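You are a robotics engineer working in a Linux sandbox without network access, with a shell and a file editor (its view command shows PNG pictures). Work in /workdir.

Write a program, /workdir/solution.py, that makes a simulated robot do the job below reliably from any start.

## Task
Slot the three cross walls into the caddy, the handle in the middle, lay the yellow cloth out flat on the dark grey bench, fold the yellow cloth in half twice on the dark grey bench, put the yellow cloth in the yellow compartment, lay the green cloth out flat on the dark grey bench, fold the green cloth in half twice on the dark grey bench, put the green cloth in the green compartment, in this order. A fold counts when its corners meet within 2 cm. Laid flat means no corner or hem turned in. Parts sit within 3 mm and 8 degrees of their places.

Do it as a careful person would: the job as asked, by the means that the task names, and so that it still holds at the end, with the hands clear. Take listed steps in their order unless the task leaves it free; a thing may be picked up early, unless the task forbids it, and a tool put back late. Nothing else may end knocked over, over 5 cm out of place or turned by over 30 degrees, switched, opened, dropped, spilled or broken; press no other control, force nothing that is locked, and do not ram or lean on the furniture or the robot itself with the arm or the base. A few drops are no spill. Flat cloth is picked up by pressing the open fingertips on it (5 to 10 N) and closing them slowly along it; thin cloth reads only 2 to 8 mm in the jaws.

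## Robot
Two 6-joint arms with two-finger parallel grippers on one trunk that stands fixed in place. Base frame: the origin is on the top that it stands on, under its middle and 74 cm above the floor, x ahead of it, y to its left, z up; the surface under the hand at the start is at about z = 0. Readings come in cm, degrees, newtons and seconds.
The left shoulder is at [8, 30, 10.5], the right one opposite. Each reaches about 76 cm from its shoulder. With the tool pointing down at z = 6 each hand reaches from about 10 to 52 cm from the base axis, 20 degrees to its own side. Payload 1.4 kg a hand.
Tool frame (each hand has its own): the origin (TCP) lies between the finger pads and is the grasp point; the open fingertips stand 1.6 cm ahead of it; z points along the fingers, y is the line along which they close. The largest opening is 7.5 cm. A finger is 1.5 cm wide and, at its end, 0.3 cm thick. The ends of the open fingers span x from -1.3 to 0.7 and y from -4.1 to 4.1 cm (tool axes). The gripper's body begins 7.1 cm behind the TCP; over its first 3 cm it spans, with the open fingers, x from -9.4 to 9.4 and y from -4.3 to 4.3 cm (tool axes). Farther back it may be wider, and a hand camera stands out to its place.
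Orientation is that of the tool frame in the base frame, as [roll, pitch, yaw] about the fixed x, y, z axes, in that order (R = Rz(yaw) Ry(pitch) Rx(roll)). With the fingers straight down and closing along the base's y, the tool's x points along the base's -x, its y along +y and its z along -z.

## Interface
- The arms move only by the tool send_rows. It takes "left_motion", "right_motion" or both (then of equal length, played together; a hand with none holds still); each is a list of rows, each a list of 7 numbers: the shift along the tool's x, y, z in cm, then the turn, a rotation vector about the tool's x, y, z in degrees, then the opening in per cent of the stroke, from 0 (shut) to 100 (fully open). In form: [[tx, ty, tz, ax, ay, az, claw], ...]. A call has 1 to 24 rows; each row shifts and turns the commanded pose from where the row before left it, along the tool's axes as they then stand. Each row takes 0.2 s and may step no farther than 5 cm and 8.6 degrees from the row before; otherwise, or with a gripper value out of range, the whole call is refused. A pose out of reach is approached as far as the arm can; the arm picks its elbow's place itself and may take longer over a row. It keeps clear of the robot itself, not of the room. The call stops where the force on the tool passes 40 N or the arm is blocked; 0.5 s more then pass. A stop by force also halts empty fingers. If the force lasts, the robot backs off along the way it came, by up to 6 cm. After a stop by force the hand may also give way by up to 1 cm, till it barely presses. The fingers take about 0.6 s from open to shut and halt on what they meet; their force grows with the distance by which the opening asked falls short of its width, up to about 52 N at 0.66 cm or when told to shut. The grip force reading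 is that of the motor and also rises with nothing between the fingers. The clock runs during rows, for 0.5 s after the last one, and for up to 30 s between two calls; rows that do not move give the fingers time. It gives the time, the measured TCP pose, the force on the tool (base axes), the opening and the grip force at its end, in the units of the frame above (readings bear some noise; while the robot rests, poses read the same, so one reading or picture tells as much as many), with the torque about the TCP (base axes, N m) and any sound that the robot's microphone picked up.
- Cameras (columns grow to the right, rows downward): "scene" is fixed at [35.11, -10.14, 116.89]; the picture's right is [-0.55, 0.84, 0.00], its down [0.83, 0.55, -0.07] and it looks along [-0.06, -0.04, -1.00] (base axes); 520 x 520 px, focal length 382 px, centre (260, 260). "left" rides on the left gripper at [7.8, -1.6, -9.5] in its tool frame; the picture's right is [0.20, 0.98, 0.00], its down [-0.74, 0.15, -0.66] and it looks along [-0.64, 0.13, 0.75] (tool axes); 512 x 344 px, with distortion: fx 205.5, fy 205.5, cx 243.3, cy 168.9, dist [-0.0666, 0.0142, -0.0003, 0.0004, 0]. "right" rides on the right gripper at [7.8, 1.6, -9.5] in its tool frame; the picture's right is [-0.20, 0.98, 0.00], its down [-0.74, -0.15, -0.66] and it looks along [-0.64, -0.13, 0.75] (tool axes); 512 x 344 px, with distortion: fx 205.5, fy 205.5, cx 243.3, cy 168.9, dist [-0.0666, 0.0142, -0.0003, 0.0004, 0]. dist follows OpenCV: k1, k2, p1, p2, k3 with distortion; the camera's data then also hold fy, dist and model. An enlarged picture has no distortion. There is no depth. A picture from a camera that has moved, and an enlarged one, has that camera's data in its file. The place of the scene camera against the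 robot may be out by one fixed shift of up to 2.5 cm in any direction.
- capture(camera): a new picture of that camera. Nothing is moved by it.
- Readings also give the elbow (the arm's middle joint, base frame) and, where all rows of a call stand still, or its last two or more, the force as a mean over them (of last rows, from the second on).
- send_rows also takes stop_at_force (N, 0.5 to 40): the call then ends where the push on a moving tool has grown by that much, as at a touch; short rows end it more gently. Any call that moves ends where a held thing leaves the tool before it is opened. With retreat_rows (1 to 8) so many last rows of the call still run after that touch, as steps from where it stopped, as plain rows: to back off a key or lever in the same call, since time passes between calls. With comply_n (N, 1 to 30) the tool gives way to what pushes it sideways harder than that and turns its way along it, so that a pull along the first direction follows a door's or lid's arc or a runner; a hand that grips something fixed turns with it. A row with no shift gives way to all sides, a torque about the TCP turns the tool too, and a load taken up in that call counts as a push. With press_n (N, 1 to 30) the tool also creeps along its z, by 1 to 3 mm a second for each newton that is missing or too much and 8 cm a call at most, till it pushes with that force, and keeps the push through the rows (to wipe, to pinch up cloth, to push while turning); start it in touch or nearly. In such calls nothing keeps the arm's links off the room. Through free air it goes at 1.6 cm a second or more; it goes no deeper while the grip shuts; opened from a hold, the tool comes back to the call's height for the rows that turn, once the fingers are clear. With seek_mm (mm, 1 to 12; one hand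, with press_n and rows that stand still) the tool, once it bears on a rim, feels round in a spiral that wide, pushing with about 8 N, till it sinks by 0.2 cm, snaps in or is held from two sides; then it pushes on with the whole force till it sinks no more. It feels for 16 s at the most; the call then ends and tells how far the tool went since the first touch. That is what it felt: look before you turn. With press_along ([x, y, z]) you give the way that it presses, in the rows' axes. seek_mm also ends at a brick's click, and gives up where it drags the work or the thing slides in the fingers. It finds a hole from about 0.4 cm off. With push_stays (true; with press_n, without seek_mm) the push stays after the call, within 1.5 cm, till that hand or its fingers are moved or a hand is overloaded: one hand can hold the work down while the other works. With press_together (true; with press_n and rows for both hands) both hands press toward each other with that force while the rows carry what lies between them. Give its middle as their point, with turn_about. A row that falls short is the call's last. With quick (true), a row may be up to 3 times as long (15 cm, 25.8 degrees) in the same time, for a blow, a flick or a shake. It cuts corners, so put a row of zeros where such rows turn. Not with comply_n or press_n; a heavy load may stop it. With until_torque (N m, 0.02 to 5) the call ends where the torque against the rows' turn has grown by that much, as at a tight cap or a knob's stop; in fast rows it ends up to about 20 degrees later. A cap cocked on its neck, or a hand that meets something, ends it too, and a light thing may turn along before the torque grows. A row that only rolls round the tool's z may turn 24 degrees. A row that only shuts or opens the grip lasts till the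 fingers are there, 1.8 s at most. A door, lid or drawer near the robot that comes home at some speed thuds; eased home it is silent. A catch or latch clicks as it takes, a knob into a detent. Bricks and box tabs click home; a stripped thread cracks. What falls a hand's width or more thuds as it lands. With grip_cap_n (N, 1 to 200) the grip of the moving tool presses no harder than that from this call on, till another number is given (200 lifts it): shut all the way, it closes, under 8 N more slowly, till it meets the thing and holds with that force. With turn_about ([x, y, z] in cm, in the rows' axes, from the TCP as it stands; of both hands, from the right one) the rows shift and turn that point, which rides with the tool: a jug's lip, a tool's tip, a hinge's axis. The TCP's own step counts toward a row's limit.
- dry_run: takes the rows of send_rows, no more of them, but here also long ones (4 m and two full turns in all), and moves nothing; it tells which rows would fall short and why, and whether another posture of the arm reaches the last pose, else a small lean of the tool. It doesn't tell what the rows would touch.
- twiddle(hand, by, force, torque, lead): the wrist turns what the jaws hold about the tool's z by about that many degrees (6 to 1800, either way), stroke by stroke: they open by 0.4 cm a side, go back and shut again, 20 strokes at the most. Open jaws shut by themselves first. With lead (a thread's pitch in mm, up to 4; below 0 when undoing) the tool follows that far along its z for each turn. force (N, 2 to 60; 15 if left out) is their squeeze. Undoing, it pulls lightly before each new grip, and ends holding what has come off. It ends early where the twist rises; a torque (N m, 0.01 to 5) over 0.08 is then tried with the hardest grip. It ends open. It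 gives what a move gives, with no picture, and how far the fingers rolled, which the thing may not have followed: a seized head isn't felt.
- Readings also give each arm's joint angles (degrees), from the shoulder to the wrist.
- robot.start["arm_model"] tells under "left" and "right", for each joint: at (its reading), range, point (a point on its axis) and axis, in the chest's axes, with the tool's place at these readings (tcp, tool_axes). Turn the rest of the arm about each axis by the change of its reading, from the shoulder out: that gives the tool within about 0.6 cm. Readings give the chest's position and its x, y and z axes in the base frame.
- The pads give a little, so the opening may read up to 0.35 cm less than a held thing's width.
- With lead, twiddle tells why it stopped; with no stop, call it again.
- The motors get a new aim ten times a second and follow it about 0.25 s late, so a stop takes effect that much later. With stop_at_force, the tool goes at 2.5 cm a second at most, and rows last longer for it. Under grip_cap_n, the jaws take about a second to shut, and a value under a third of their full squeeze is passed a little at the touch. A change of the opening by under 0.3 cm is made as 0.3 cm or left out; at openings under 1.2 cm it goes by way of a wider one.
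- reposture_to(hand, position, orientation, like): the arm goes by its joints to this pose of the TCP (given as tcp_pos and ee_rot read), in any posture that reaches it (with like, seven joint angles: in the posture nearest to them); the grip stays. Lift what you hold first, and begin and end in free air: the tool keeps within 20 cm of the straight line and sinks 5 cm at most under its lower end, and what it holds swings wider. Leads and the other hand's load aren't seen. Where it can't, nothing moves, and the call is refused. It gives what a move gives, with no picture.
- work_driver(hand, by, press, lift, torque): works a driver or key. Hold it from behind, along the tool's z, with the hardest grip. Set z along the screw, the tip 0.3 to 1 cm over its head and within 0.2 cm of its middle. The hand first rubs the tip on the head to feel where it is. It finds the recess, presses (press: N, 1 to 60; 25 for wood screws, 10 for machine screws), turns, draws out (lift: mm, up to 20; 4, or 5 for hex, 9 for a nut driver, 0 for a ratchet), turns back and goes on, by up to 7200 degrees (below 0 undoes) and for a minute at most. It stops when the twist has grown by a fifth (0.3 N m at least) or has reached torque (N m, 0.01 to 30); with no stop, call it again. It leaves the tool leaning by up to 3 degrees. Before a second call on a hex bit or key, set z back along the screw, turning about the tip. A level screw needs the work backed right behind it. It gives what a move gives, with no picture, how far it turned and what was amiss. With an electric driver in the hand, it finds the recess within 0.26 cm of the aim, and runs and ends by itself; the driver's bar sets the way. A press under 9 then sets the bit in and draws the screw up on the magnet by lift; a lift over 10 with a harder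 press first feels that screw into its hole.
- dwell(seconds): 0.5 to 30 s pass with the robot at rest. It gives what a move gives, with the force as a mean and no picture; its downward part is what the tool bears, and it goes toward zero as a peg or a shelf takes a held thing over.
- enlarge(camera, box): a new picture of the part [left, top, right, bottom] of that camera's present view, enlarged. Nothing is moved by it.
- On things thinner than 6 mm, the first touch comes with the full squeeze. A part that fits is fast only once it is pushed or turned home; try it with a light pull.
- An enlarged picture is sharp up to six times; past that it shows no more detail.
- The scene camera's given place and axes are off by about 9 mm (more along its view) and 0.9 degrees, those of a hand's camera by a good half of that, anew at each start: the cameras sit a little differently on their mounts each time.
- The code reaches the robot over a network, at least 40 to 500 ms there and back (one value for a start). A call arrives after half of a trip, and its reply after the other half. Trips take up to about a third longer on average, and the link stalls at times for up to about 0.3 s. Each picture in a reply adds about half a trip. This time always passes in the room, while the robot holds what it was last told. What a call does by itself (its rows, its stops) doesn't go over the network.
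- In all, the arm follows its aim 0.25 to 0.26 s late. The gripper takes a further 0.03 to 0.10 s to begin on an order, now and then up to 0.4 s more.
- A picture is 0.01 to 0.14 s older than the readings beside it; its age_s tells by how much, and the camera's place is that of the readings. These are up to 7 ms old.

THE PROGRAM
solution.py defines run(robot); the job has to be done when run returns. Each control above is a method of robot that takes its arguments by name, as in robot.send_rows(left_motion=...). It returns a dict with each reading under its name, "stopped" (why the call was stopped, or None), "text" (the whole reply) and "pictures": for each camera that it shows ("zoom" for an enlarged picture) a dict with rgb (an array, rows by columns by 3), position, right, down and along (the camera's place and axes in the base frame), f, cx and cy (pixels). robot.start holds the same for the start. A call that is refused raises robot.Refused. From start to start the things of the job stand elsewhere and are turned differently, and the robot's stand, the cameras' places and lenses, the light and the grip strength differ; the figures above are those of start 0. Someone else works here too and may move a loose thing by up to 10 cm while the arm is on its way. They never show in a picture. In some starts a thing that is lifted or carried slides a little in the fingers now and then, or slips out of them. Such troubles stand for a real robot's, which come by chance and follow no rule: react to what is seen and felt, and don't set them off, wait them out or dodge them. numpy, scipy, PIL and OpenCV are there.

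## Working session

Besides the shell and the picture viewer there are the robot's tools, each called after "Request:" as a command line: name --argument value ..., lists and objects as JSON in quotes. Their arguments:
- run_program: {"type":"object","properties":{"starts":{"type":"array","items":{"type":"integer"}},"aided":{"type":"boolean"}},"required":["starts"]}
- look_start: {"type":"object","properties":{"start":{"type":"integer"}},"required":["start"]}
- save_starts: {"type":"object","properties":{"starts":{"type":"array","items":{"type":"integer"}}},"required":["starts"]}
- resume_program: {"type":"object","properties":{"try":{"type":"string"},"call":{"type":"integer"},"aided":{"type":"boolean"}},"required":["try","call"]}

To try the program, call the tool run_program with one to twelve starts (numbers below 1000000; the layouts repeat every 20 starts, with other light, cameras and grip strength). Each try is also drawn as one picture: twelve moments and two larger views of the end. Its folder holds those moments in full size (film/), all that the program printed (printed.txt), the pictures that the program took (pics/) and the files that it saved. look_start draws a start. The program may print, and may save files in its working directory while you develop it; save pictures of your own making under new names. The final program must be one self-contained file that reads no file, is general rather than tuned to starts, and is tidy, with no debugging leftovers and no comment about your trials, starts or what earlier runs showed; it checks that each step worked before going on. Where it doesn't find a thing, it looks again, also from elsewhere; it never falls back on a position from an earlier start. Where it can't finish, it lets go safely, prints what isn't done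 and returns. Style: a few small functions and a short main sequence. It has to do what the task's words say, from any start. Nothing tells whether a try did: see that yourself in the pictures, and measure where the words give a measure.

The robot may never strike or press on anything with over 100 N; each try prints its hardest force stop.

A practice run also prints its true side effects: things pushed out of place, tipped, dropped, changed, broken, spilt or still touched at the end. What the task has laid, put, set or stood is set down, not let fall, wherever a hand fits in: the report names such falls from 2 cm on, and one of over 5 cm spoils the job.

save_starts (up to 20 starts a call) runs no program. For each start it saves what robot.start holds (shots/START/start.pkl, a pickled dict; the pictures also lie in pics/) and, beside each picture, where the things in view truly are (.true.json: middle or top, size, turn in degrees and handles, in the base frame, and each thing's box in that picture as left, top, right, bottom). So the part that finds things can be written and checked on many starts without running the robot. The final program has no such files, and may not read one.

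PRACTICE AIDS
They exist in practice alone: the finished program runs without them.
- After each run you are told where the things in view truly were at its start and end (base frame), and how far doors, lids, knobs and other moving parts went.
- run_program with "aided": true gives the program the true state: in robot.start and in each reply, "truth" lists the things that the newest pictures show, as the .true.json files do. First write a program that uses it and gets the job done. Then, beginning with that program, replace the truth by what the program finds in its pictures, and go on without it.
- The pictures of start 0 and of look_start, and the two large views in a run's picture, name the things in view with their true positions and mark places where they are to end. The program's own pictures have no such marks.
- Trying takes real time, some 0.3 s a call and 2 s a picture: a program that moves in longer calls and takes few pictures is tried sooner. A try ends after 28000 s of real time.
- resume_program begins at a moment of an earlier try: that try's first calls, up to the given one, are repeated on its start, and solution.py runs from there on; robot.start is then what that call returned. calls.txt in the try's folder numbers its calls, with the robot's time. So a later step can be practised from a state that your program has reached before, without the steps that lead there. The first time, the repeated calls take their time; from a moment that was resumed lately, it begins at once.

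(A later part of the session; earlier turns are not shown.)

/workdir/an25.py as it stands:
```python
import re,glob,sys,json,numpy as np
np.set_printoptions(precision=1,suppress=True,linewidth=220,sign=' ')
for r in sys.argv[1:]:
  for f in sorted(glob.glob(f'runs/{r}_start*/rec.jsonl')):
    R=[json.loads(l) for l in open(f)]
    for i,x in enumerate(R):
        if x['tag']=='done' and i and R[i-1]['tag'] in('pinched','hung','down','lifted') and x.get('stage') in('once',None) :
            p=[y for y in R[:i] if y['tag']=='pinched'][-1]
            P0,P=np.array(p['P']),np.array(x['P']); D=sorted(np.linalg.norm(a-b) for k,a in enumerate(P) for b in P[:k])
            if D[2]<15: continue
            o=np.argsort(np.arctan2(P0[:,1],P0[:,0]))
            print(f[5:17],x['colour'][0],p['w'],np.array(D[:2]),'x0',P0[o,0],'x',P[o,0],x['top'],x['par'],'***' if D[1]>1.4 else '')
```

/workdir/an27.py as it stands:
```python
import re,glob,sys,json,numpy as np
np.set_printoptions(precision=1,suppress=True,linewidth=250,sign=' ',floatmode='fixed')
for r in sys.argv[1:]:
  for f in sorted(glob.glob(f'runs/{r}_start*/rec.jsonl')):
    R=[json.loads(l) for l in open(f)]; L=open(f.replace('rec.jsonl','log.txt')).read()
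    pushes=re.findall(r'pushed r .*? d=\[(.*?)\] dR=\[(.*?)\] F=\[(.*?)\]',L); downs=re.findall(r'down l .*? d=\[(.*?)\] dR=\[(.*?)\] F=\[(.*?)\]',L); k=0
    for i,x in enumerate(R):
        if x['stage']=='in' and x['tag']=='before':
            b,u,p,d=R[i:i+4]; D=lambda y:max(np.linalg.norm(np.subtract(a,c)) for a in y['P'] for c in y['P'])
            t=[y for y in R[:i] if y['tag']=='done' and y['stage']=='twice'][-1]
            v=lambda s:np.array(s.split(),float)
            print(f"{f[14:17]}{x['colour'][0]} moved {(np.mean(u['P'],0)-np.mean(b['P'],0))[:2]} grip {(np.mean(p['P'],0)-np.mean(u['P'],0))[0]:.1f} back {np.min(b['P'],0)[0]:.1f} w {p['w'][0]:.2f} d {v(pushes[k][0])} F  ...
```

```bash
cd /workdir; cp -r src old/src20; python3 an24.py 085 | cut -c1-220; python3 an27.py 085 | cut -c1-200; python3 an25.py 085 | cut -c1-200; grep -E "RETRY|STOP|TEXT|SHIFT|TROUBLE" runs/085_start*/log.txt | cut -c1-260
```

```text
196y w0.35 nearshift [-0.6  0.1] [ 0.  0.] tip [ 4.1  3.2  1.7] n [ 0.2  0.5  0.1] [-0.2 -0.5  0.2] lo [ 0.5 -0.6  0.6] hi [-0.5 -0.9  0.6] D 1.6 1.5 end 1.3
196g w0.35 nearshift [-0.3  0. ] [ 0.  0.] tip [ 4.1  3.8  1.5] n [ 0.4  0.3  0.1] [-0.4 -0.3  0.2] lo [ 0.4 -0.4  0.8] hi [-0.5 -0.9  0.4] D 1.6 1.5 end 1.2
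197y w0.30 nearshift [-0.4  0.2] [-0.1 -0.1] tip [ 4.1  3.4  1.4] n [ 0.2  0.5  0.1] [-0.2 -0.5  0.2] lo [ 0.4 -0.1  0.8] hi [-0.2 -0.2  0.6] D 1.0 1.0 end 1.2
197g w0.33 nearshift [-0.   0.2] [-0.3  0.1] tip [ 3.9  3.7  1.4] n [ 0.3  0.4  0.1] [-0.3 -0.4  0.2] lo [-0.6  1.1  1. ] hi [-1.2  0.6  0.7] D 1.7 1.5 end 1.8
198y w0.81 nearshift [-0.5 -0.3] [ 0.  -0.2] tip [ 4.3  4.1  1.3] n [ 0.3  0.5  0.1] [-0.3 -0.5  0.2] lo [ 0.4  0.2  0.9] hi [-0.5  0.1  0.6] D 1.3 1.2 end 1.4
198g w0.33 nearshift [-0.7  0.1] [ 0.  -0.1] tip [ 4.2  2.8  1.4] n [ 0.3  0.5  0.1] [-0.3 -0.5  0.2] lo [ 0.5 -0.2  1.2] hi [-0.4 -0.3  0.7] D 1.3 1.1 end 1.4
199y w0.37 nearshift [-0.3  0.1] [-0.1 -0.1] tip [ 3.8  3.5  1.4] n [ 0.3  0.4  0.1] [-0.3 -0.4  0.2] lo [ 0.6 -0.2  0.7] hi [-0.3 -0.4  0.5] D 1.2 1.1 end 1.3
199g w0.34 nearshift [-0.6  0.1] [-0.  -0.1] tip [ 3.8  3.7  1.5] n [ 0.5  0.3  0.1] [-0.5 -0.3  0.2] lo [ 0.2 -0.2  0.9] hi [-0.8 -0.3  0.5] D 1.6 1.5 end 1.5
200y w0.32 nearshift [-0.5  0.1] [-0.2 -0. ] tip [ 4.2  3.6  1.3] n [ 0.3  0.4  0.1] [-0.3 -0.4  0.2] lo [ 0.8 -0.3  1. ] hi [-0.4  0.   0.7] D 1.4 1.3 end 1.6
200g w0.34 nearshift [-0.6  0.1] [ 0.1 -0. ] tip [ 4.1  4.   1.6] n [ 0.2  0.4  0.1] [-0.2 -0.4  0.2] lo [ 0.1 -0.1  1. ] hi [-0.8 -0.   0.8] D 1.3 1.1 end 1.6
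201y w0.35 nearshift [-0.5  0.1] [-0.1  0. ] tip [ 4.1  3.7  1.6] n [ 0.3  0.3  0.1] [-0.3 -0.3  0.2] lo [ 0.3 -0.5  1. ] hi [-0.4 -0.6  0.5] D 1.3 1.2 end 1.4
201g w0.35 nearshift [-0.6  0.2] [-0.1 -0.1] tip [ 4.3  3.6  1.5] n [ 0.4  0.3  0.1] [-0.4 -0.3  0.2] lo [ 0.3  0.2  1.2] hi [-0.9  0.2  0.8] D 1.5 1.3 end 1.7
202y w0.30 nearshift [-0.7  0.3] [-0.  -0.1] tip [ 4.3  4.2  1.6] n [ 0.3  0.4  0.1] [-0.3 -0.4  0.2] lo [ 0.5  0.6  0.8] hi [-0.6  0.4  0.3] D 1.5 1.4 end 1.7
202g w0.30 nearshift [-0.5  0.1] [ 0.1 -0. ] tip [ 4.3  4.7  1.6] n [ 0.4  0.3  0.1] [-0.4 -0.3  0.2] lo [ 0.   1.   0.8] hi [-0.8  0.8  0.5] D 1.5 1.3 end 1.7
203y w0.29 nearshift [-0.8  0.3] [ 0.  -0.1] tip [ 4.1  3.5  1.5] n [ 0.4  0.4  0.1] [-0.4 -0.4  0.2] lo [ 0.2 -0.2  0.4] hi [-0.7 -0.3  0.4] D 1.3 1.3 end 1.2
203g w0.34 nearshift [-0.7  0.2] [-0.  -0.1] tip [ 3.9  3.8  1.6] n [ 0.3  0.4  0.1] [-0.3 -0.4  0.2] lo [ 0.2 -0.2  0.7] hi [-0.6 -0.6  0.6] D 1.4 1.3 end 1.4
207y w0.34 nearshift [-0.4  0.1] [-0.1  0. ] tip [ 4.1  3.8  1.8] n [ 0.3  0.5  0.1] [-0.3 -0.5  0.2] lo [ 0.  -0.2  0.9] hi [-0.8 -0.5  0.3] D 1.4 1.4 end 1.3
207g w0.37 nearshift [-0.7  0.2] [ 0.  0.] tip [ 4.3  4.   1.9] n [ 0.2  0.4  0.1] [-0.2 -0.3  0.2] lo [-0.   0.1  0.8] hi [-0.6 -0.1  0.3] D 1.0 1.0 end 1.2
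212y w0.29 nearshift [-0.4  0.1] [ 0.  0.] tip [ 4.3  3.8  1.6] n [ 0.4  0.3  0.1] [-0.4 -0.3  0.2] lo [ 0.3  0.   0.7] hi [-0.5 -0.4  0.4] D 1.2 1.1 end 1.4
213y w0.34 nearshift [-0.5  0.2] [-0.1  0. ] tip [ 4.5  4.1  1.5] n [ 0.3  0.4  0.1] [-0.3 -0.4  0.2] lo [-0.2  0.5  1. ] hi [-1.5  0.4  0.7] D 1.9 1.8 end 1.6
213g w0.34 nearshift [-0.3  0. ] [-0.1 -0.1] tip [ 3.9  3.8  1.6] n [ 0.6  0.3  0.1] [-0.5 -0.3  0.2] lo [-0.3  0.5  0.9] hi [-1.  -0.1  0.4] D 1.7 1.6 end 1.3
214y w0.38 nearshift [-0.2  0. ] [-0.  -0.1] tip [ 4.3  3.7  1.6] n [-0.  -0.5  0.1] [ 0.   0.5  0.1] lo [ 0.6 -0.5  0.5] hi [-0.1 -0.5  0.4] D 1.2 1.1 end 1.2
214g w0.32 nearshift [-0.6 -0. ] [-0.1 -0. ] tip [ 3.7  3.8  1.6] n [ 0.5  0.4  0.1] [-0.5 -0.4  0.2] lo [ 0.  -0.5  1.3] hi [-1.  -0.2  0.9] D 1.8 1.6 end 1.8
196y moved [ 2.1  0.4] grip -0.0 back -7.2 w 0.27 d [-0.3 -2.4  0.1] F [ -4.3 -11.7   5.8] left z -0.10 F 5.7 D 1.6 1.6 1.6 1.3
196g moved [ 2.3  0.4] grip 0.0 back -7.3 w 0.25 d [-0.3 -2.4  0.2] F [ -5.4 -11.5   5.2] left z -0.08 F 6.1 D 1.6 1.5 1.4 1.2
197y moved [ 1.8  0.4] grip 0.1 back -7.2 w 0.24 d [-0.3 -2.5  0.1] F [ -3.7 -11.7   5.8] left z 0.17 F 4.2 D 1.0 1.0 1.0 1.2
197g moved [ 1.9  0.6] grip 0.0 back -7.2 w 0.21 d [-0.4 -2.6  0.0] F [ -3.2 -10.8   6.4] left z 0.22 F 5.1 D 1.7 1.8 1.8 1.8
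198y moved [ 1.6  0.6] grip 0.1 back -6.7 w 0.24 d [-0.3 -2.5  0.0] F [ -4.1 -12.4   9.0] left z 0.18 F 6.8 D 1.3 1.3 1.2 1.4
198g moved [ 1.9  0.3] grip 0.0 back -6.9 w 0.22 d [-0.2 -2.5  0.1] F [ -3.2 -10.2   6.6] left z 0.25 F 4.9 D 1.3 1.4 1.3 1.4
199y moved [ 1.7  0.2] grip 0.2 back -7.3 w 0.24 d [ 0.1 -2.6  0.1] F [ -5.0 -12.7   7.1] left z 0.05 F 4.9 D 1.2 1.2 1.3 1.3
199g moved [ 2.1  0.2] grip -0.1 back -7.3 w 0.24 d [-0.3 -2.4  0.1] F [ -3.8 -12.1   5.0] left z 0.08 F 6.1 D 1.6 1.5 1.3 1.5
200y moved [ 2.2  0.3] grip 0.1 back -7.1 w 0.29 d [ 0.1 -2.3  0.1] F [ -4.5 -11.6   6.5] left z 0.14 F 5.2 D 1.4 1.3 1.4 1.6
200g moved [ 1.9  0.2] grip 0.1 back -7.0 w 0.26 d [ 0.2 -2.3  0.1] F [ -4.7 -10.9   5.7] left z 0.15 F 5.7 D 1.3 1.3 1.3 1.6
201y moved [ 1.9  0.6] grip 0.0 back -7.0 w 0.24 d [-0.4 -2.6  0.1] F [ -3.1 -11.6   7.0] left z 0.14 F 5.8 D 1.3 1.3 1.3 1.4
201g moved [ 1.9  0.7] grip 0.0 back -7.2 w 0.24 d [-0.2 -2.5  0.1] F [ -4.2 -11.9   7.5] left z 0.18 F 5.0 D 1.5 1.5 1.4 1.7
202y moved [ 1.7  0.2] grip 0.1 back -7.4 w 0.25 d [-0.1 -2.6  0.1] F [ -4.3 -11.6   6.0] left z 0.19 F 4.1 D 1.5 1.6 1.5 1.7
202g moved [ 2.1  0.1] grip 0.0 back -7.3 w 0.25 d [ 0.1 -2.6  0.1] F [ -6.0 -10.9   6.4] left z 0.11 F 5.5 D 1.5 1.6 1.7 1.7
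203y moved [ 1.5  0.1] grip 0.1 back -7.3 w 0.18 d [-0.3 -2.5  0.2] F [ -4.2 -11.7   6.6] left z 0.11 F 6.5 D 1.3 1.2 1.1 1.1
203y moved [ 1.9  0.4] grip 0.0 back -7.3 w 0.22 d [-0.2 -3.0  0.1] F [ -4.8 -13.9   7.4] left z 0.13 F 6.4 D 1.3 1.2 1.1 1.2
203g moved [ 1.7  0.1] grip 0.1 back -7.3 w 0.21 d [-0.1 -2.5  0.1] F [ -4.8 -10.5   5.2] left z 0.17 F 4.7 D 1.4 1.4 1.4 1.4
207y moved [ 2.2  0.1] grip 0.1 back -7.0 w 0.25 d [-0.1 -2.3  0.1] F [ -5.1 -11.4   4.7] left z 0.04 F 6.4 D 1.4 1.4 1.4 1.3
207g moved [ 2.1  0.3] grip 0.2 back -6.9 w 0.22 d [-0.3 -2.2  0.2] F [ -5.3 -12.0   6.0] left z 0.04 F 5.9 D 1.0 1.1 1.1 1.2
212y moved [ 2.2  0.6] grip -0.0 back -7.1 w 0.27 d [ 0.1 -2.5  0.1] F [ -4.3 -10.8   6.8] left z -0.19 F 5.5 D 1.2 1.1 1.1 1.4
213y moved [ 1.8  0.3] grip -0.1 back -7.3 w 0.22 d [-0.2 -2.7  0.1] F [ -4.2 -11.9   7.6] left z -0.03 F 4.5 D 1.9 1.9 1.7 1.6
213g moved [ 1.8  0.3] grip -0.1 back -7.1 w 0.22 d [-0.2 -2.7  0.1] F [ -3.6 -11.1   6.2] left z -0.01 F 4.8 D 1.7 1.7 1.7 1.3
214y moved [ 2.1  0.5] grip 0.0 back -6.9 w 0.27 d [-0.2 -2.2  0.1] F [ -3.7 -10.7   5.8] left z 0.03 F 5.5 D 1.2 1.1 1.1 1.2
214g moved [ 2.1  0.6] grip -0.1 back -6.7 w 0.19 d [-0.4 -2.3  0.1] F [ -4.7 -11.6   7.4] left z 0.06 F 6.2 D 1.8 1.8 1.7 1.8
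085_start196 y [0.18, 0.21] [ 0.4  1.2] x0 [-11.3  12.6  12.3 -11.8] x [-2.  -0.8 -0.6 -0.8] 1.5 {} 
085_start196 g [0.2, 0.2] [ 0.4  0.9] x0 [-11.3  12.4  11.8 -12.3] x [-1.5 -0.9 -0.6 -1. ] 1.6 {} 
085_start197 y [0.18, 0.21] [ 0.1  0.9] x0 [-10.9  12.9  12.6 -11.6] x [-1.5 -0.6 -0.3 -0.4] 1.4 {} 
085_start197 g [0.21, 0.21] [ 0.1  0.9] x0 [-10.4  13.   12.6 -11.7] x [-1.5 -0.6 -0.1 -0.2] 1.3 {} 
085_start198 y [0.22, 0.2] [ 0.3  1.2] x0 [-11.7  12.3  12.4 -11.7] x [-2.4 -1.2 -0.2 -0.4] 1.5 {} 
085_start198 g [0.2, 0.18] [ 0.1  0.9] x0 [-10.5  13.2  13.1 -11.1] x [-1.3 -0.4  0.1 -0. ] 1.3 {} 
085_start199 y [0.2, 0.2] [ 0.2  1. ] x0 [-10.5  13.3  12.5 -11.6] x [-0.8  0.2 -0.3 -0.5] 1.4 {} 
085_start199 g [0.2, 0.2] [ 0.1  0.9] x0 [-11.3  12.4  11.7 -12.4] x [-1.8 -0.9 -1.1 -1.1] 1.3 {} 
085_start200 y [0.2, 0.2] [ 0.1  0.9] x0 [-11.1  12.6  12.6 -11.6] x [-1.4 -0.5 -0.3 -0.3] 1.3 {} 
085_start200 g [0.2, 0.22] [ 0.2  0.9] x0 [-11.4  12.4  12.2 -11.9] x [-1.4 -0.6 -0.4 -0.5] 1.3 {} 
085_start201 y [0.21, 0.21] [ 0.3  0.9] x0 [-11.8  12.   11.9 -12.2] x [-2.1 -1.3 -0.8 -0.9] 1.3 {} 
085_start201 g [0.21, 0.17] [ 0.2  0.9] x0 [-11.7  12.1  11.9 -12.2] x [-2.2 -1.4 -0.7 -0.9] 1.5 {} 
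085_start202 y [0.17, 0.23] [ 0.4  1. ] x0 [-11.2  12.7  12.5 -11.8] x [-1.6 -0.7 -0.2 -0.6] 1.5 {} 
085_start202 g [0.2, 0.2] [ 0.3  0.8] x0 [-11.4  12.4  11.6 -12.2] x [-1.6 -0.9 -1.  -1.3] 1.5 {} 
085_start203 y [0.2, 0.21] [ 0.2  0.9] x0 [-11.1  12.6  12.1 -11.9] x [-1.5 -0.8 -0.7 -0.9] 1.3 {} 
085_start203 g [0.18, 0.21] [ 0.3  1. ] x0 [-11.9  12.   11.9 -12.3] x [-2.4 -1.5 -0.6 -0.9] 1.4 {} 
085_start207 y [0.19, 0.22] [ 0.3  1.1] x0 [-11.6  12.3  12.4 -11.7] x [-2.1 -1.1 -0.  -0.3] 1.5 {} 
085_start207 g [0.19, 0.22] [ 0.1  0.8] x0 [-11.   12.9  12.2 -12. ] x [-1.4 -0.6 -0.5 -0.5] 1.3 {} 
085_start212 y [0.18, 0.2] [ 0.6  0.8] x0 [-11.5  12.2  11.9 -12.3] x [-1.8 -1.3 -1.1 -1.7] 1.7 {} 
085_start213 y [0.19, 0.19] [ 0.5  1.1] x0 [-11.4  12.2  11.9 -12.2] x [-2.1 -1.2 -0.8 -1.3] 1.6 {} 
085_start213 g [0.19, 0.22] [ 0.7  1.2] x0 [-10.7  12.7  11.5 -12.4] x [-1.5 -0.8 -1.4 -2.1] 1.7 {} 
085_start214 y [0.19, 0.24] [ 0.2  1. ] x0 [-10.8  12.8  12.5 -11.6] x [-1.5 -0.6 -0.4 -0.4] 1.2 {} 
085_start214 g [0.19, 0.19] [ 0.1  1. ] x0 [-10.9  12.8  12.3 -11.7] x [-1.6 -0.6 -0.5 -0.6] 1.3 {} 
runs/085_start196/log.txt:   SHIFT wall rest [ 34.1 -14.7  72. ] [ 34.2 -14.1  70. ] call 79
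runs/085_start196/log.txt:   SHIFT wall rest [ 34.2 -14.1  70. ] [  -9.4  -39.9 -121. ] call 110
runs/085_start196/log.txt:   SHIFT wall rest [  -9.4  -39.9 -121. ] [ 33.9 -14.9  71. ] call 507
runs/085_start197/log.txt:   SHIFT wall rest [ 24.7 -14.3  86. ] [ 24.7 -13.8  86. ] call 192
runs/085_start197/log.txt:   SHIFT wall rest [ 24.7 -13.8  86. ] [  -9.3  -40.3 -120. ] call 223
runs/085_start197/log.txt:   STOP 586 stopped in row 1 (right hand): the held thing left the tool; the commanded pose is now the measured one
runs/085_start197/log.txt:   SHIFT wall rest [  -9.3  -40.3 -120. ] [ 12.8 -50.  -37. ] call 589
runs/085_start197/log.txt:RETRY move_rest Slipped('stopped in row 1 (right hand): the held thing left the tool; the commanded pose is now the measured one')
runs/085_start197/log.txt:   SHIFT wall rest [ 12.8 -50.  -37. ] [ 24.5 -14.2  85. ] call 611
runs/085_start198/log.txt:   SHIFT wall rest [ 25.2 -13.7  98. ] [-10.2 -40.4 -91. ] call 115
runs/085_start198/log.txt:   TEXT 330 ["left hand out of reach, approached as far as the arm can: row 1 (row 1: the arm can't take that pose from this posture; short by 0.0 cm and 5.0 degrees)"]
runs/085_start198/log.txt:RETRY fold Lost('the fingers did not get all the layers')
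runs/085_start198/log.txt:   SHIFT wall rest [-10.2 -40.4 -91. ] [ 25.6 -13.8  99. ] call 554
runs/085_start199/log.txt:   SHIFT wall rest [ 29.1 -21.5  57. ] [ 29.5 -21.   56. ] call 52
runs/085_start199/log.txt:   SHIFT wall rest [ 29.5 -21.   56. ] [  -9.7  -40.2 -121. ] call 183
runs/085_start199/log.txt:RETRY fold Lost('the fingers did not get all the layers')
runs/085_start199/log.txt:   SHIFT wall rest [  -9.7  -40.2 -121. ] [ 29.  -21.6  57. ] call 622
runs/085_start200/log.txt:   SHIFT wall rest [ 28.1 -15.3  75. ] [  -9.7  -40.3 -121. ] call 122
runs/085_start200/log.txt:   SHIFT wall rest [  -9.7  -40.3 -121. ] [ 28.6 -15.5  74. ] call 495
runs/085_start201/log.txt:   SHIFT wall rest [ 20.5 -15.6  65. ] [ 20.9 -14.6  65. ] call 75
runs/085_start201/log.txt:   STOP 134 stopped in row 13 (right hand): the held thing left the tool; the commanded pose is now the measured one
runs/085_start201/log.txt:   SHIFT wall rest [ 20.9 -14.6  65. ] [ 26.4 -25.2  34. ] call 137
runs/085_start201/log.txt:RETRY move_rest Lost('a part is not where it was')
runs/085_start201/log.txt:   SHIFT wall rest [ 26.4 -25.2  34. ] [ -10.1  -40.4 -120. ] call 157
runs/085_start201/log.txt:   SHIFT wall rest [ -10.1  -40.4 -120. ] [ 20.7 -16.3  64. ] call 537
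runs/085_start202/log.txt:   SHIFT wall rest [ 31.1 -23.4  67. ] [ -9.5 -40.4 -91. ] call 158
runs/085_start202/log.txt:   SHIFT wall rest [ -9.5 -40.4 -91. ] [ 30.9 -24.   65. ] call 575
runs/085_start203/log.txt:   SHIFT wall rest [ 27.4 -16.2  72. ] [ 27.6 -15.6  71. ] call 164
runs/085_start203/log.txt:   SHIFT wall rest [ 27.6 -15.6  71. ] [  -7.9  -40.2 -120. ] call 195
runs/085_start203/log.txt:RETRY put_in Lost('the fingers did not get all the layers')
runs/085_start203/log.txt:   STOP 622 stopped in row 5 (right hand): the held thing left the tool; the commanded pose is now the measured one
runs/085_start203/log.txt:   SHIFT wall rest [  -7.9  -40.2 -120. ] [  -7.4  -40.6 -117. ] call 625
runs/085_start203/log.txt:RETRY move_rest Slipped('stopped in row 5 (right hand): the held thing left the tool; the commanded pose is now the measured one')
runs/085_start203/log.txt:   SHIFT wall rest [  -7.4  -40.6 -117. ] [ 27.6 -16.6  71. ] call 651
runs/085_start207/log.txt:   SHIFT wall rest [ 25.5 -15.1 125. ] [-10.5 -40.7 -90. ] call 119
runs/085_start207/log.txt:   SHIFT wall rest [-10.5 -40.7 -90. ] [ 25.5 -14.9 125. ] call 508
runs/085_start212/log.txt:   SHIFT wall rest [ 29.8 -25.2 113. ] [ 30.  -25.7 112. ] call 92
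runs/085_start212/log.txt:   SHIFT wall rest [ 30.  -25.7 112. ] [-10.3 -41.  -92. ] call 149
runs/085_start212/log.txt:   STOP 399 stopped in row 4 (left hand): the arm was blocked (arm near the other arm); the commanded pose is now the measured one
runs/085_start212/log.txt:RETRY fold Stopped('stopped in row 4 (left hand): the arm was blocked (arm near the other arm); the commanded pose is now the measured one')
runs/085_start212/log.txt:   TEXT 407 ['left hand out of reach, approached as far as the arm can: row 3 (row 3: the arm would meet the other arm; short by 1.5 cm and 0.0 degrees)']
runs/085_start212/log.txt:   TEXT 411 ['left hand out of reach, approached as far as the arm can: row 1 (row 1: the arm would meet the other arm; short by 1.0 cm and 0.0 degrees)']
runs/085_start212/log.txt:   TEXT 414 ['left hand out of reach, approached as far as the arm can: row 1 (row 1: the arm would meet the other arm; short by 2.9 cm and 1.0 degrees)']
runs/085_start212/log.txt:RETRY fold Stopped('a pose was out of reach')
runs/085_start212/log.txt:   TEXT 421 ['left hand out of reach, approached as far as the arm can: row 1 (row 1: the arm would meet the other arm; short by 1.2 cm and 0.0 degrees)']
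runs/085_start212/log.txt:   TEXT 425 ['left hand out of reach, approached as far as the arm can: row 1 (row 1: the arm would meet the other arm; short by 1.6 cm and 0.0 degrees)']
runs/085_start212/log.txt:   TEXT 428 ['left hand out of reach, approached as far as the arm can: row 1 (row 1: the arm would meet the other arm; short by 2.1 cm and 1.0 degrees)']
runs/085_start212/log.txt:RETRY fold Stopped('a pose was out of reach')
runs/085_start212/log.txt:   TEXT 435 ['left hand out of reach, approached as far as the arm can: row 1 (row 1: the arm would meet the other arm; short by 1.3 cm and 0.0 degrees)']
runs/085_start212/log.txt:   TEXT 439 ['left hand out of reach, approached as far as the arm can: row 1 (row 1: the arm would meet the other arm; short by 2.1 cm and 1.0 degrees)']
runs/085_start212/log.txt:   TEXT 442 ['left hand out of reach, approached as far as the arm can: row 1 (row 1: the arm would meet the other arm; short by 2.1 cm and 1.0 degrees)']
runs/085_start212/log.txt:RETRY fold Stopped('a pose was out of reach')
runs/085_start212/log.txt:   TEXT 449 ['left hand out of reach, approached as far as the arm can: row 1 (row 1: the arm would meet the other arm; short by 1.1 cm and 0.0 degrees)']
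runs/085_start212/log.txt:TROUBLE Traceback (most recent call last):
runs/085_start212/log.txt:   TEXT 458 ['left hand out of reach, approached as far as the arm can: row 1 (row 1: the arm would meet the other arm; short by 1.2 cm and 0.0 degrees)']
runs/085_start213/log.txt:RETRY seat_wall Lost('a part is not where it was')
runs/085_start213/log.txt:   SHIFT cloth caddy [31.   5.5 90. ] [29.6  5.4 90. ] call 108
runs/085_start213/log.txt:   SHIFT wall rest [ 29.  -16.1 119. ] [-10.8 -40.6 -90. ] call 153
runs/085_start213/log.txt:   SHIFT wall rest [-10.8 -40.6 -90. ] [ 28.9 -16.3 119. ] call 552
runs/085_start214/log.txt:   SHIFT wall rest [ 26.2 -16.1 118. ] [-11.2 -40.2 -91. ] call 166
runs/085_start214/log.txt:   SHIFT wall rest [-11.2 -40.2 -91. ] [ 26.7 -16.3 117. ] call 552
```

```bash
cd /workdir && sed -n '/## green_flat/,$p' runs/085_start212/log.txt | grep -vE "level|touch" | cut -c1-330
```

```text
## green_flat call 339 t=590.1
  see green at [ 14.03 -63.04] 8.1 size [20.23 22.29] area 335 bow [-0.61  0.9 ] sides [16.76 19.6  21.77 14.27] fill [0.28 0.3  0.28 0.32] TRUE open 0.45 top 4.3 d [14.2 17.  19.7 22.1 24.7 26.5] corners [  7.7 -74.8   0.2] [ 21.5 -71.8   0.1] [ 22.1 -54.8   0.1] [  2.5 -53.3   0.1]
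 slide [ 14.03 -63.04   0.  ] -> [ 32.5  -59.04   0.  ] by -8 cost -5 path [ 21.   -60.    39.83 -57.02]
  see green at [ 27.04 -62.33] -12.4 size [28.25 27.93] area 678 bow [-0.22 -0.38] sides [20.39 27.28 26.78 26.77] fill [0.3  0.31 0.28 0.38] TRUE open 0.91 top 2.1 d [20.  26.8 27.3 27.7 32.6 39. ] corners [  9.9 -72.7   0.2] [ 37.2 -71.    0.1] [ 42.9 -51.8   0.1] [ 15.7 -46.5   0.1]
 slide [ 27.04 -62.33   0.  ] -> [ 32.5  -26.01   0.  ] by 12 cost -9 path [ 31.   -52.    34.15 -15.08]
  see green at [ 32.33 -26.76] 1.8 size [28.14 29.08] area 757 bow [0.28 0.54] sides [27.55 27.39 27.37 26.78] fill [0.3  0.31 0.28 0.3 ] TRUE open 1.0 top 0.8 d [27.2 27.7 27.9 27.9 38.5 39.7] corners [ 18.5 -41.7   0.2] [ 45.6 -40.6   0.1] [ 45.6 -12.7   0.1] [ 17.7 -14.    0.1] err [0.2 0.4 0.6 0.4]
 slide [ 32.33 -26.76   0.  ] -> [ 32.5  -54.01   0.  ] by 44 cost -10 path [ 24.   -37.    33.64 -67.16]
  see green at [ 33.85 -54.4 ] -44.7 size [29.41 28.43] area 767 bow [-0.39  0.21] sides [28.1  27.86 27.52 27.99] fill [0.27 0.25 0.28 0.22] TRUE open 1.0 top 0.6 d [27.5 27.7 27.8 27.9 38.5 39.9] corners [ 33.8 -74.6   0.2] [ 52.6 -54.1  -0.1] [ 32.7 -34.7   0.1] [ 14.1 -55.1   0.1] err [0.6 0.3 0.3 0.5]
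 slide [ 33.85 -54.4    0.  ] -> [ 32.5  -26.01   0.  ] by 45 cost -8 path [ 41.   -46.    31.68 -15.01]
  see green at [ 32.4  -26.37] 3.9 size [28.84 28.6 ] area 761 bow [-0.41  0.32] sides [27.25 27.82 27.29 27.42] fill [0.28 0.3  0.29 0.27] TRUE open 1.0 top 0.5 d [27.6 27.7 27.7 28.1 38.6 40. ] corners [ 47.5 -39.8   0.2] [ 45.3 -12.4   0.1] [ 17.2 -13.8   0.1] [ 19.9 -41.4   0.1] err [0.2 0.5 0.4 0.4]
PAR once {}
## green_once call 375 t=678.1
   hem [-1.01 -0.1 ] hidden False held True
   hem [-1.05  0.08] hidden False held True
   hem [-1.01 -0.49] hidden False held True
   hem [-1.47 -0.62] hidden False held True
   before   w [5.03 5.  ] d [27.6 27.7 27.7 28.1 38.6 40. ] P [ 14.2 -14.5   0.2] [13.8 13.1  0.1] [-14.3  13.6   0.1] [-13.5 -14.1   0.1]
  pinched l t=701.7 c=391 real=1121 tip=[ 30.69 -14.99  -0.09] d=[ 0.27  0.24 -0.16] dR=[ 0.6 -0.1  0.2] F=[-2.5  4.4  7.9] w=0.2
  pinched r t=701.7 c=391 real=1121 tip=[ 32.29 -39.06   0.15] d=[-0.21 -0.12  0.2 ] dR=[ 0.3 -0.2 -0.2] F=[-0.8  0.3  7.6] w=0.22
   pinched  w [0.2  0.22] d [23.4 23.8 27.8 28.1 35.9 37.2] P [ 11.9 -14.7   0.3] [11.5 13.3  0.1] [-12.3  13.5   0.1] [-11.5 -14.2   0.1]
   hung     w [0.2  0.22] d [ 0.9  1.6 26.7 27.  27.4 27.7] P [ 10.  -14.7   2.4] [ 9.7 12.9  2.5] [ 9.3 12.7  1.8] [  8.6 -14.1   2.7]
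   down     w [0.2  0.22] d [ 0.8  1.  27.1 27.7 27.9 28.6] P [ -1.8 -15.2   0.4] [-1.4 12.7  0.2] [-1.9 13.4  0.3] [ -2.3 -14.3   0.1]
   STOP 399 stopped in row 4 (left hand): the arm was blocked (arm near the other arm); the commanded pose is now the measured one
RETRY fold Stopped('stopped in row 4 (left hand): the arm was blocked (arm near the other arm); the commanded pose is now the measured one')
   TEXT 407 ['left hand out of reach, approached as far as the arm can: row 3 (row 3: the arm would meet the other arm; short by 1.5 cm and 0.0 degrees)']
PAR flat {}
## green_flat call 410 t=727.2
   TEXT 411 ['left hand out of reach, approached as far as the arm can: row 1 (row 1: the arm would meet the other arm; short by 1.0 cm and 0.0 degrees)']
   TEXT 414 ['left hand out of reach, approached as far as the arm can: row 1 (row 1: the arm would meet the other arm; short by 2.9 cm and 1.0 degrees)']
RETRY fold Stopped('a pose was out of reach')
   TEXT 421 ['left hand out of reach, approached as far as the arm can: row 1 (row 1: the arm would meet the other arm; short by 1.2 cm and 0.0 degrees)']
PAR flat {}
## green_flat call 424 t=738.9
   TEXT 425 ['left hand out of reach, approached as far as the arm can: row 1 (row 1: the arm would meet the other arm; short by 1.6 cm and 0.0 degrees)']
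   TEXT 428 ['left hand out of reach, approached as far as the arm can: row 1 (row 1: the arm would meet the other arm; short by 2.1 cm and 1.0 degrees)']
RETRY fold Stopped('a pose was out of reach')
   TEXT 435 ['left hand out of reach, approached as far as the arm can: row 1 (row 1: the arm would meet the other arm; short by 1.3 cm and 0.0 degrees)']
PAR flat {}
## green_flat call 438 t=750.2
   TEXT 439 ['left hand out of reach, approached as far as the arm can: row 1 (row 1: the arm would meet the other arm; short by 2.1 cm and 1.0 degrees)']
   TEXT 442 ['left hand out of reach, approached as far as the arm can: row 1 (row 1: the arm would meet the other arm; short by 2.1 cm and 1.0 degrees)']
RETRY fold Stopped('a pose was out of reach')
   TEXT 449 ['left hand out of reach, approached as far as the arm can: row 1 (row 1: the arm would meet the other arm; short by 1.1 cm and 0.0 degrees)']
TROUBLE Traceback (most recent call last):
  File "solution.py", line 1677, in run
    step(cell, *what)
    ~~~~^^^^^^^^^^^^^
  File "solution.py", line 1657, in stow_cloth
    put_in(cell, colour, fold_cloth(cell, colour))
                         ~~~~~~~~~~^^^^^^^^^^^^^^
  File "solution.py", line 1653, in fold_cloth
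    raise Trouble(f'the {colour} cloth could not be folded')
<run_path>.Trouble: the green cloth could not be folded

   TEXT 458 ['left hand out of reach, approached as far as the arm can: row 1 (row 1: the arm would meet the other arm; short by 1.2 cm and 0.0 degrees)']
```

```bash
cd /workdir && sed -n 393,412p runs/085_start212/calls.txt; grep -h -E "near the other arm|meet the other" runs/0[6-8]*_start*/log.txt | cut -c1-150 | sort | uniq -c | sort -rn | head -5; grep -l -E "near the other arm|meet the other" runs/0[6-8]*_start*/log.txt; ls runs/085_start212/film; tail -5 runs/085_start212/printed.txt
```

```text
393 703.4 s capture
394 707.4 s send_rows
395 707.4 s capture
396 713.0 s send_rows
397 713.8 s send_rows
398 713.9 s capture
399 715.4 s send_rows
400 716.2 s reposture_to
401 717.0 s reposture_to
402 717.8 s reposture_to
403 719.2 s send_rows
404 720.0 s reposture_to
405 721.4 s send_rows
406 722.2 s reposture_to
407 723.4 s send_rows
408 724.2 s reposture_to
409 725.0 s reposture_to
410 727.2 s send_rows
411 728.2 s send_rows
412 729.0 s reposture_to
      1 RETRY fold Stopped('stopped in row 4 (left hand): the arm was blocked (arm near the other arm); the commanded pose is now the measured one')
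      1    TEXT 941 ['right hand out of reach, approached as far as the arm can: row 1 (row 1: the arm would meet the other arm; short by 1.2 cm and 3.0 degre
      1    TEXT 573 ['left hand out of reach, approached as far as the arm can: row 5 (row 5: the arm would meet the other arm; short by 0.9 cm and 1.0 degree
      1    TEXT 572 ['left hand out of reach, approached as far as the arm can: row 1 (row 1: the arm would meet the other arm; short by 1.2 cm and 0.0 degree
      1    TEXT 568 ['right hand out of reach, approached as far as the arm can: row 4 (row 4: the arm would meet the other arm; short by 0.9 cm and 0.0 degre
runs/062_start40/log.txt
runs/070_start63/log.txt
runs/070_start69/log.txt
runs/070_start72/log.txt
runs/070_start73/log.txt
runs/074_start103/log.txt
runs/074_start106/log.txt
runs/074_start110/log.txt
runs/074_start112/log.txt
runs/074_start114/log.txt
runs/074_start115/log.txt
runs/074_start116/log.txt
runs/074_start117/log.txt
runs/074_start118/log.txt
runs/074_start119/log.txt
runs/079_start143/log.txt
runs/081_start168/log.txt
runs/085_start212/log.txt
00_0s.png
01_36s.png
02_71s.png
03_112s.png
04_166s.png
05_234s.png
06_276s.png
07_382s.png
08_500s.png
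09_597s.png
10_659s.png
11_769s.png
Gave up: the green cloth could not be folded. Not done: fold and put away the green cloth, put the wall rest back, draw the hands clear
```

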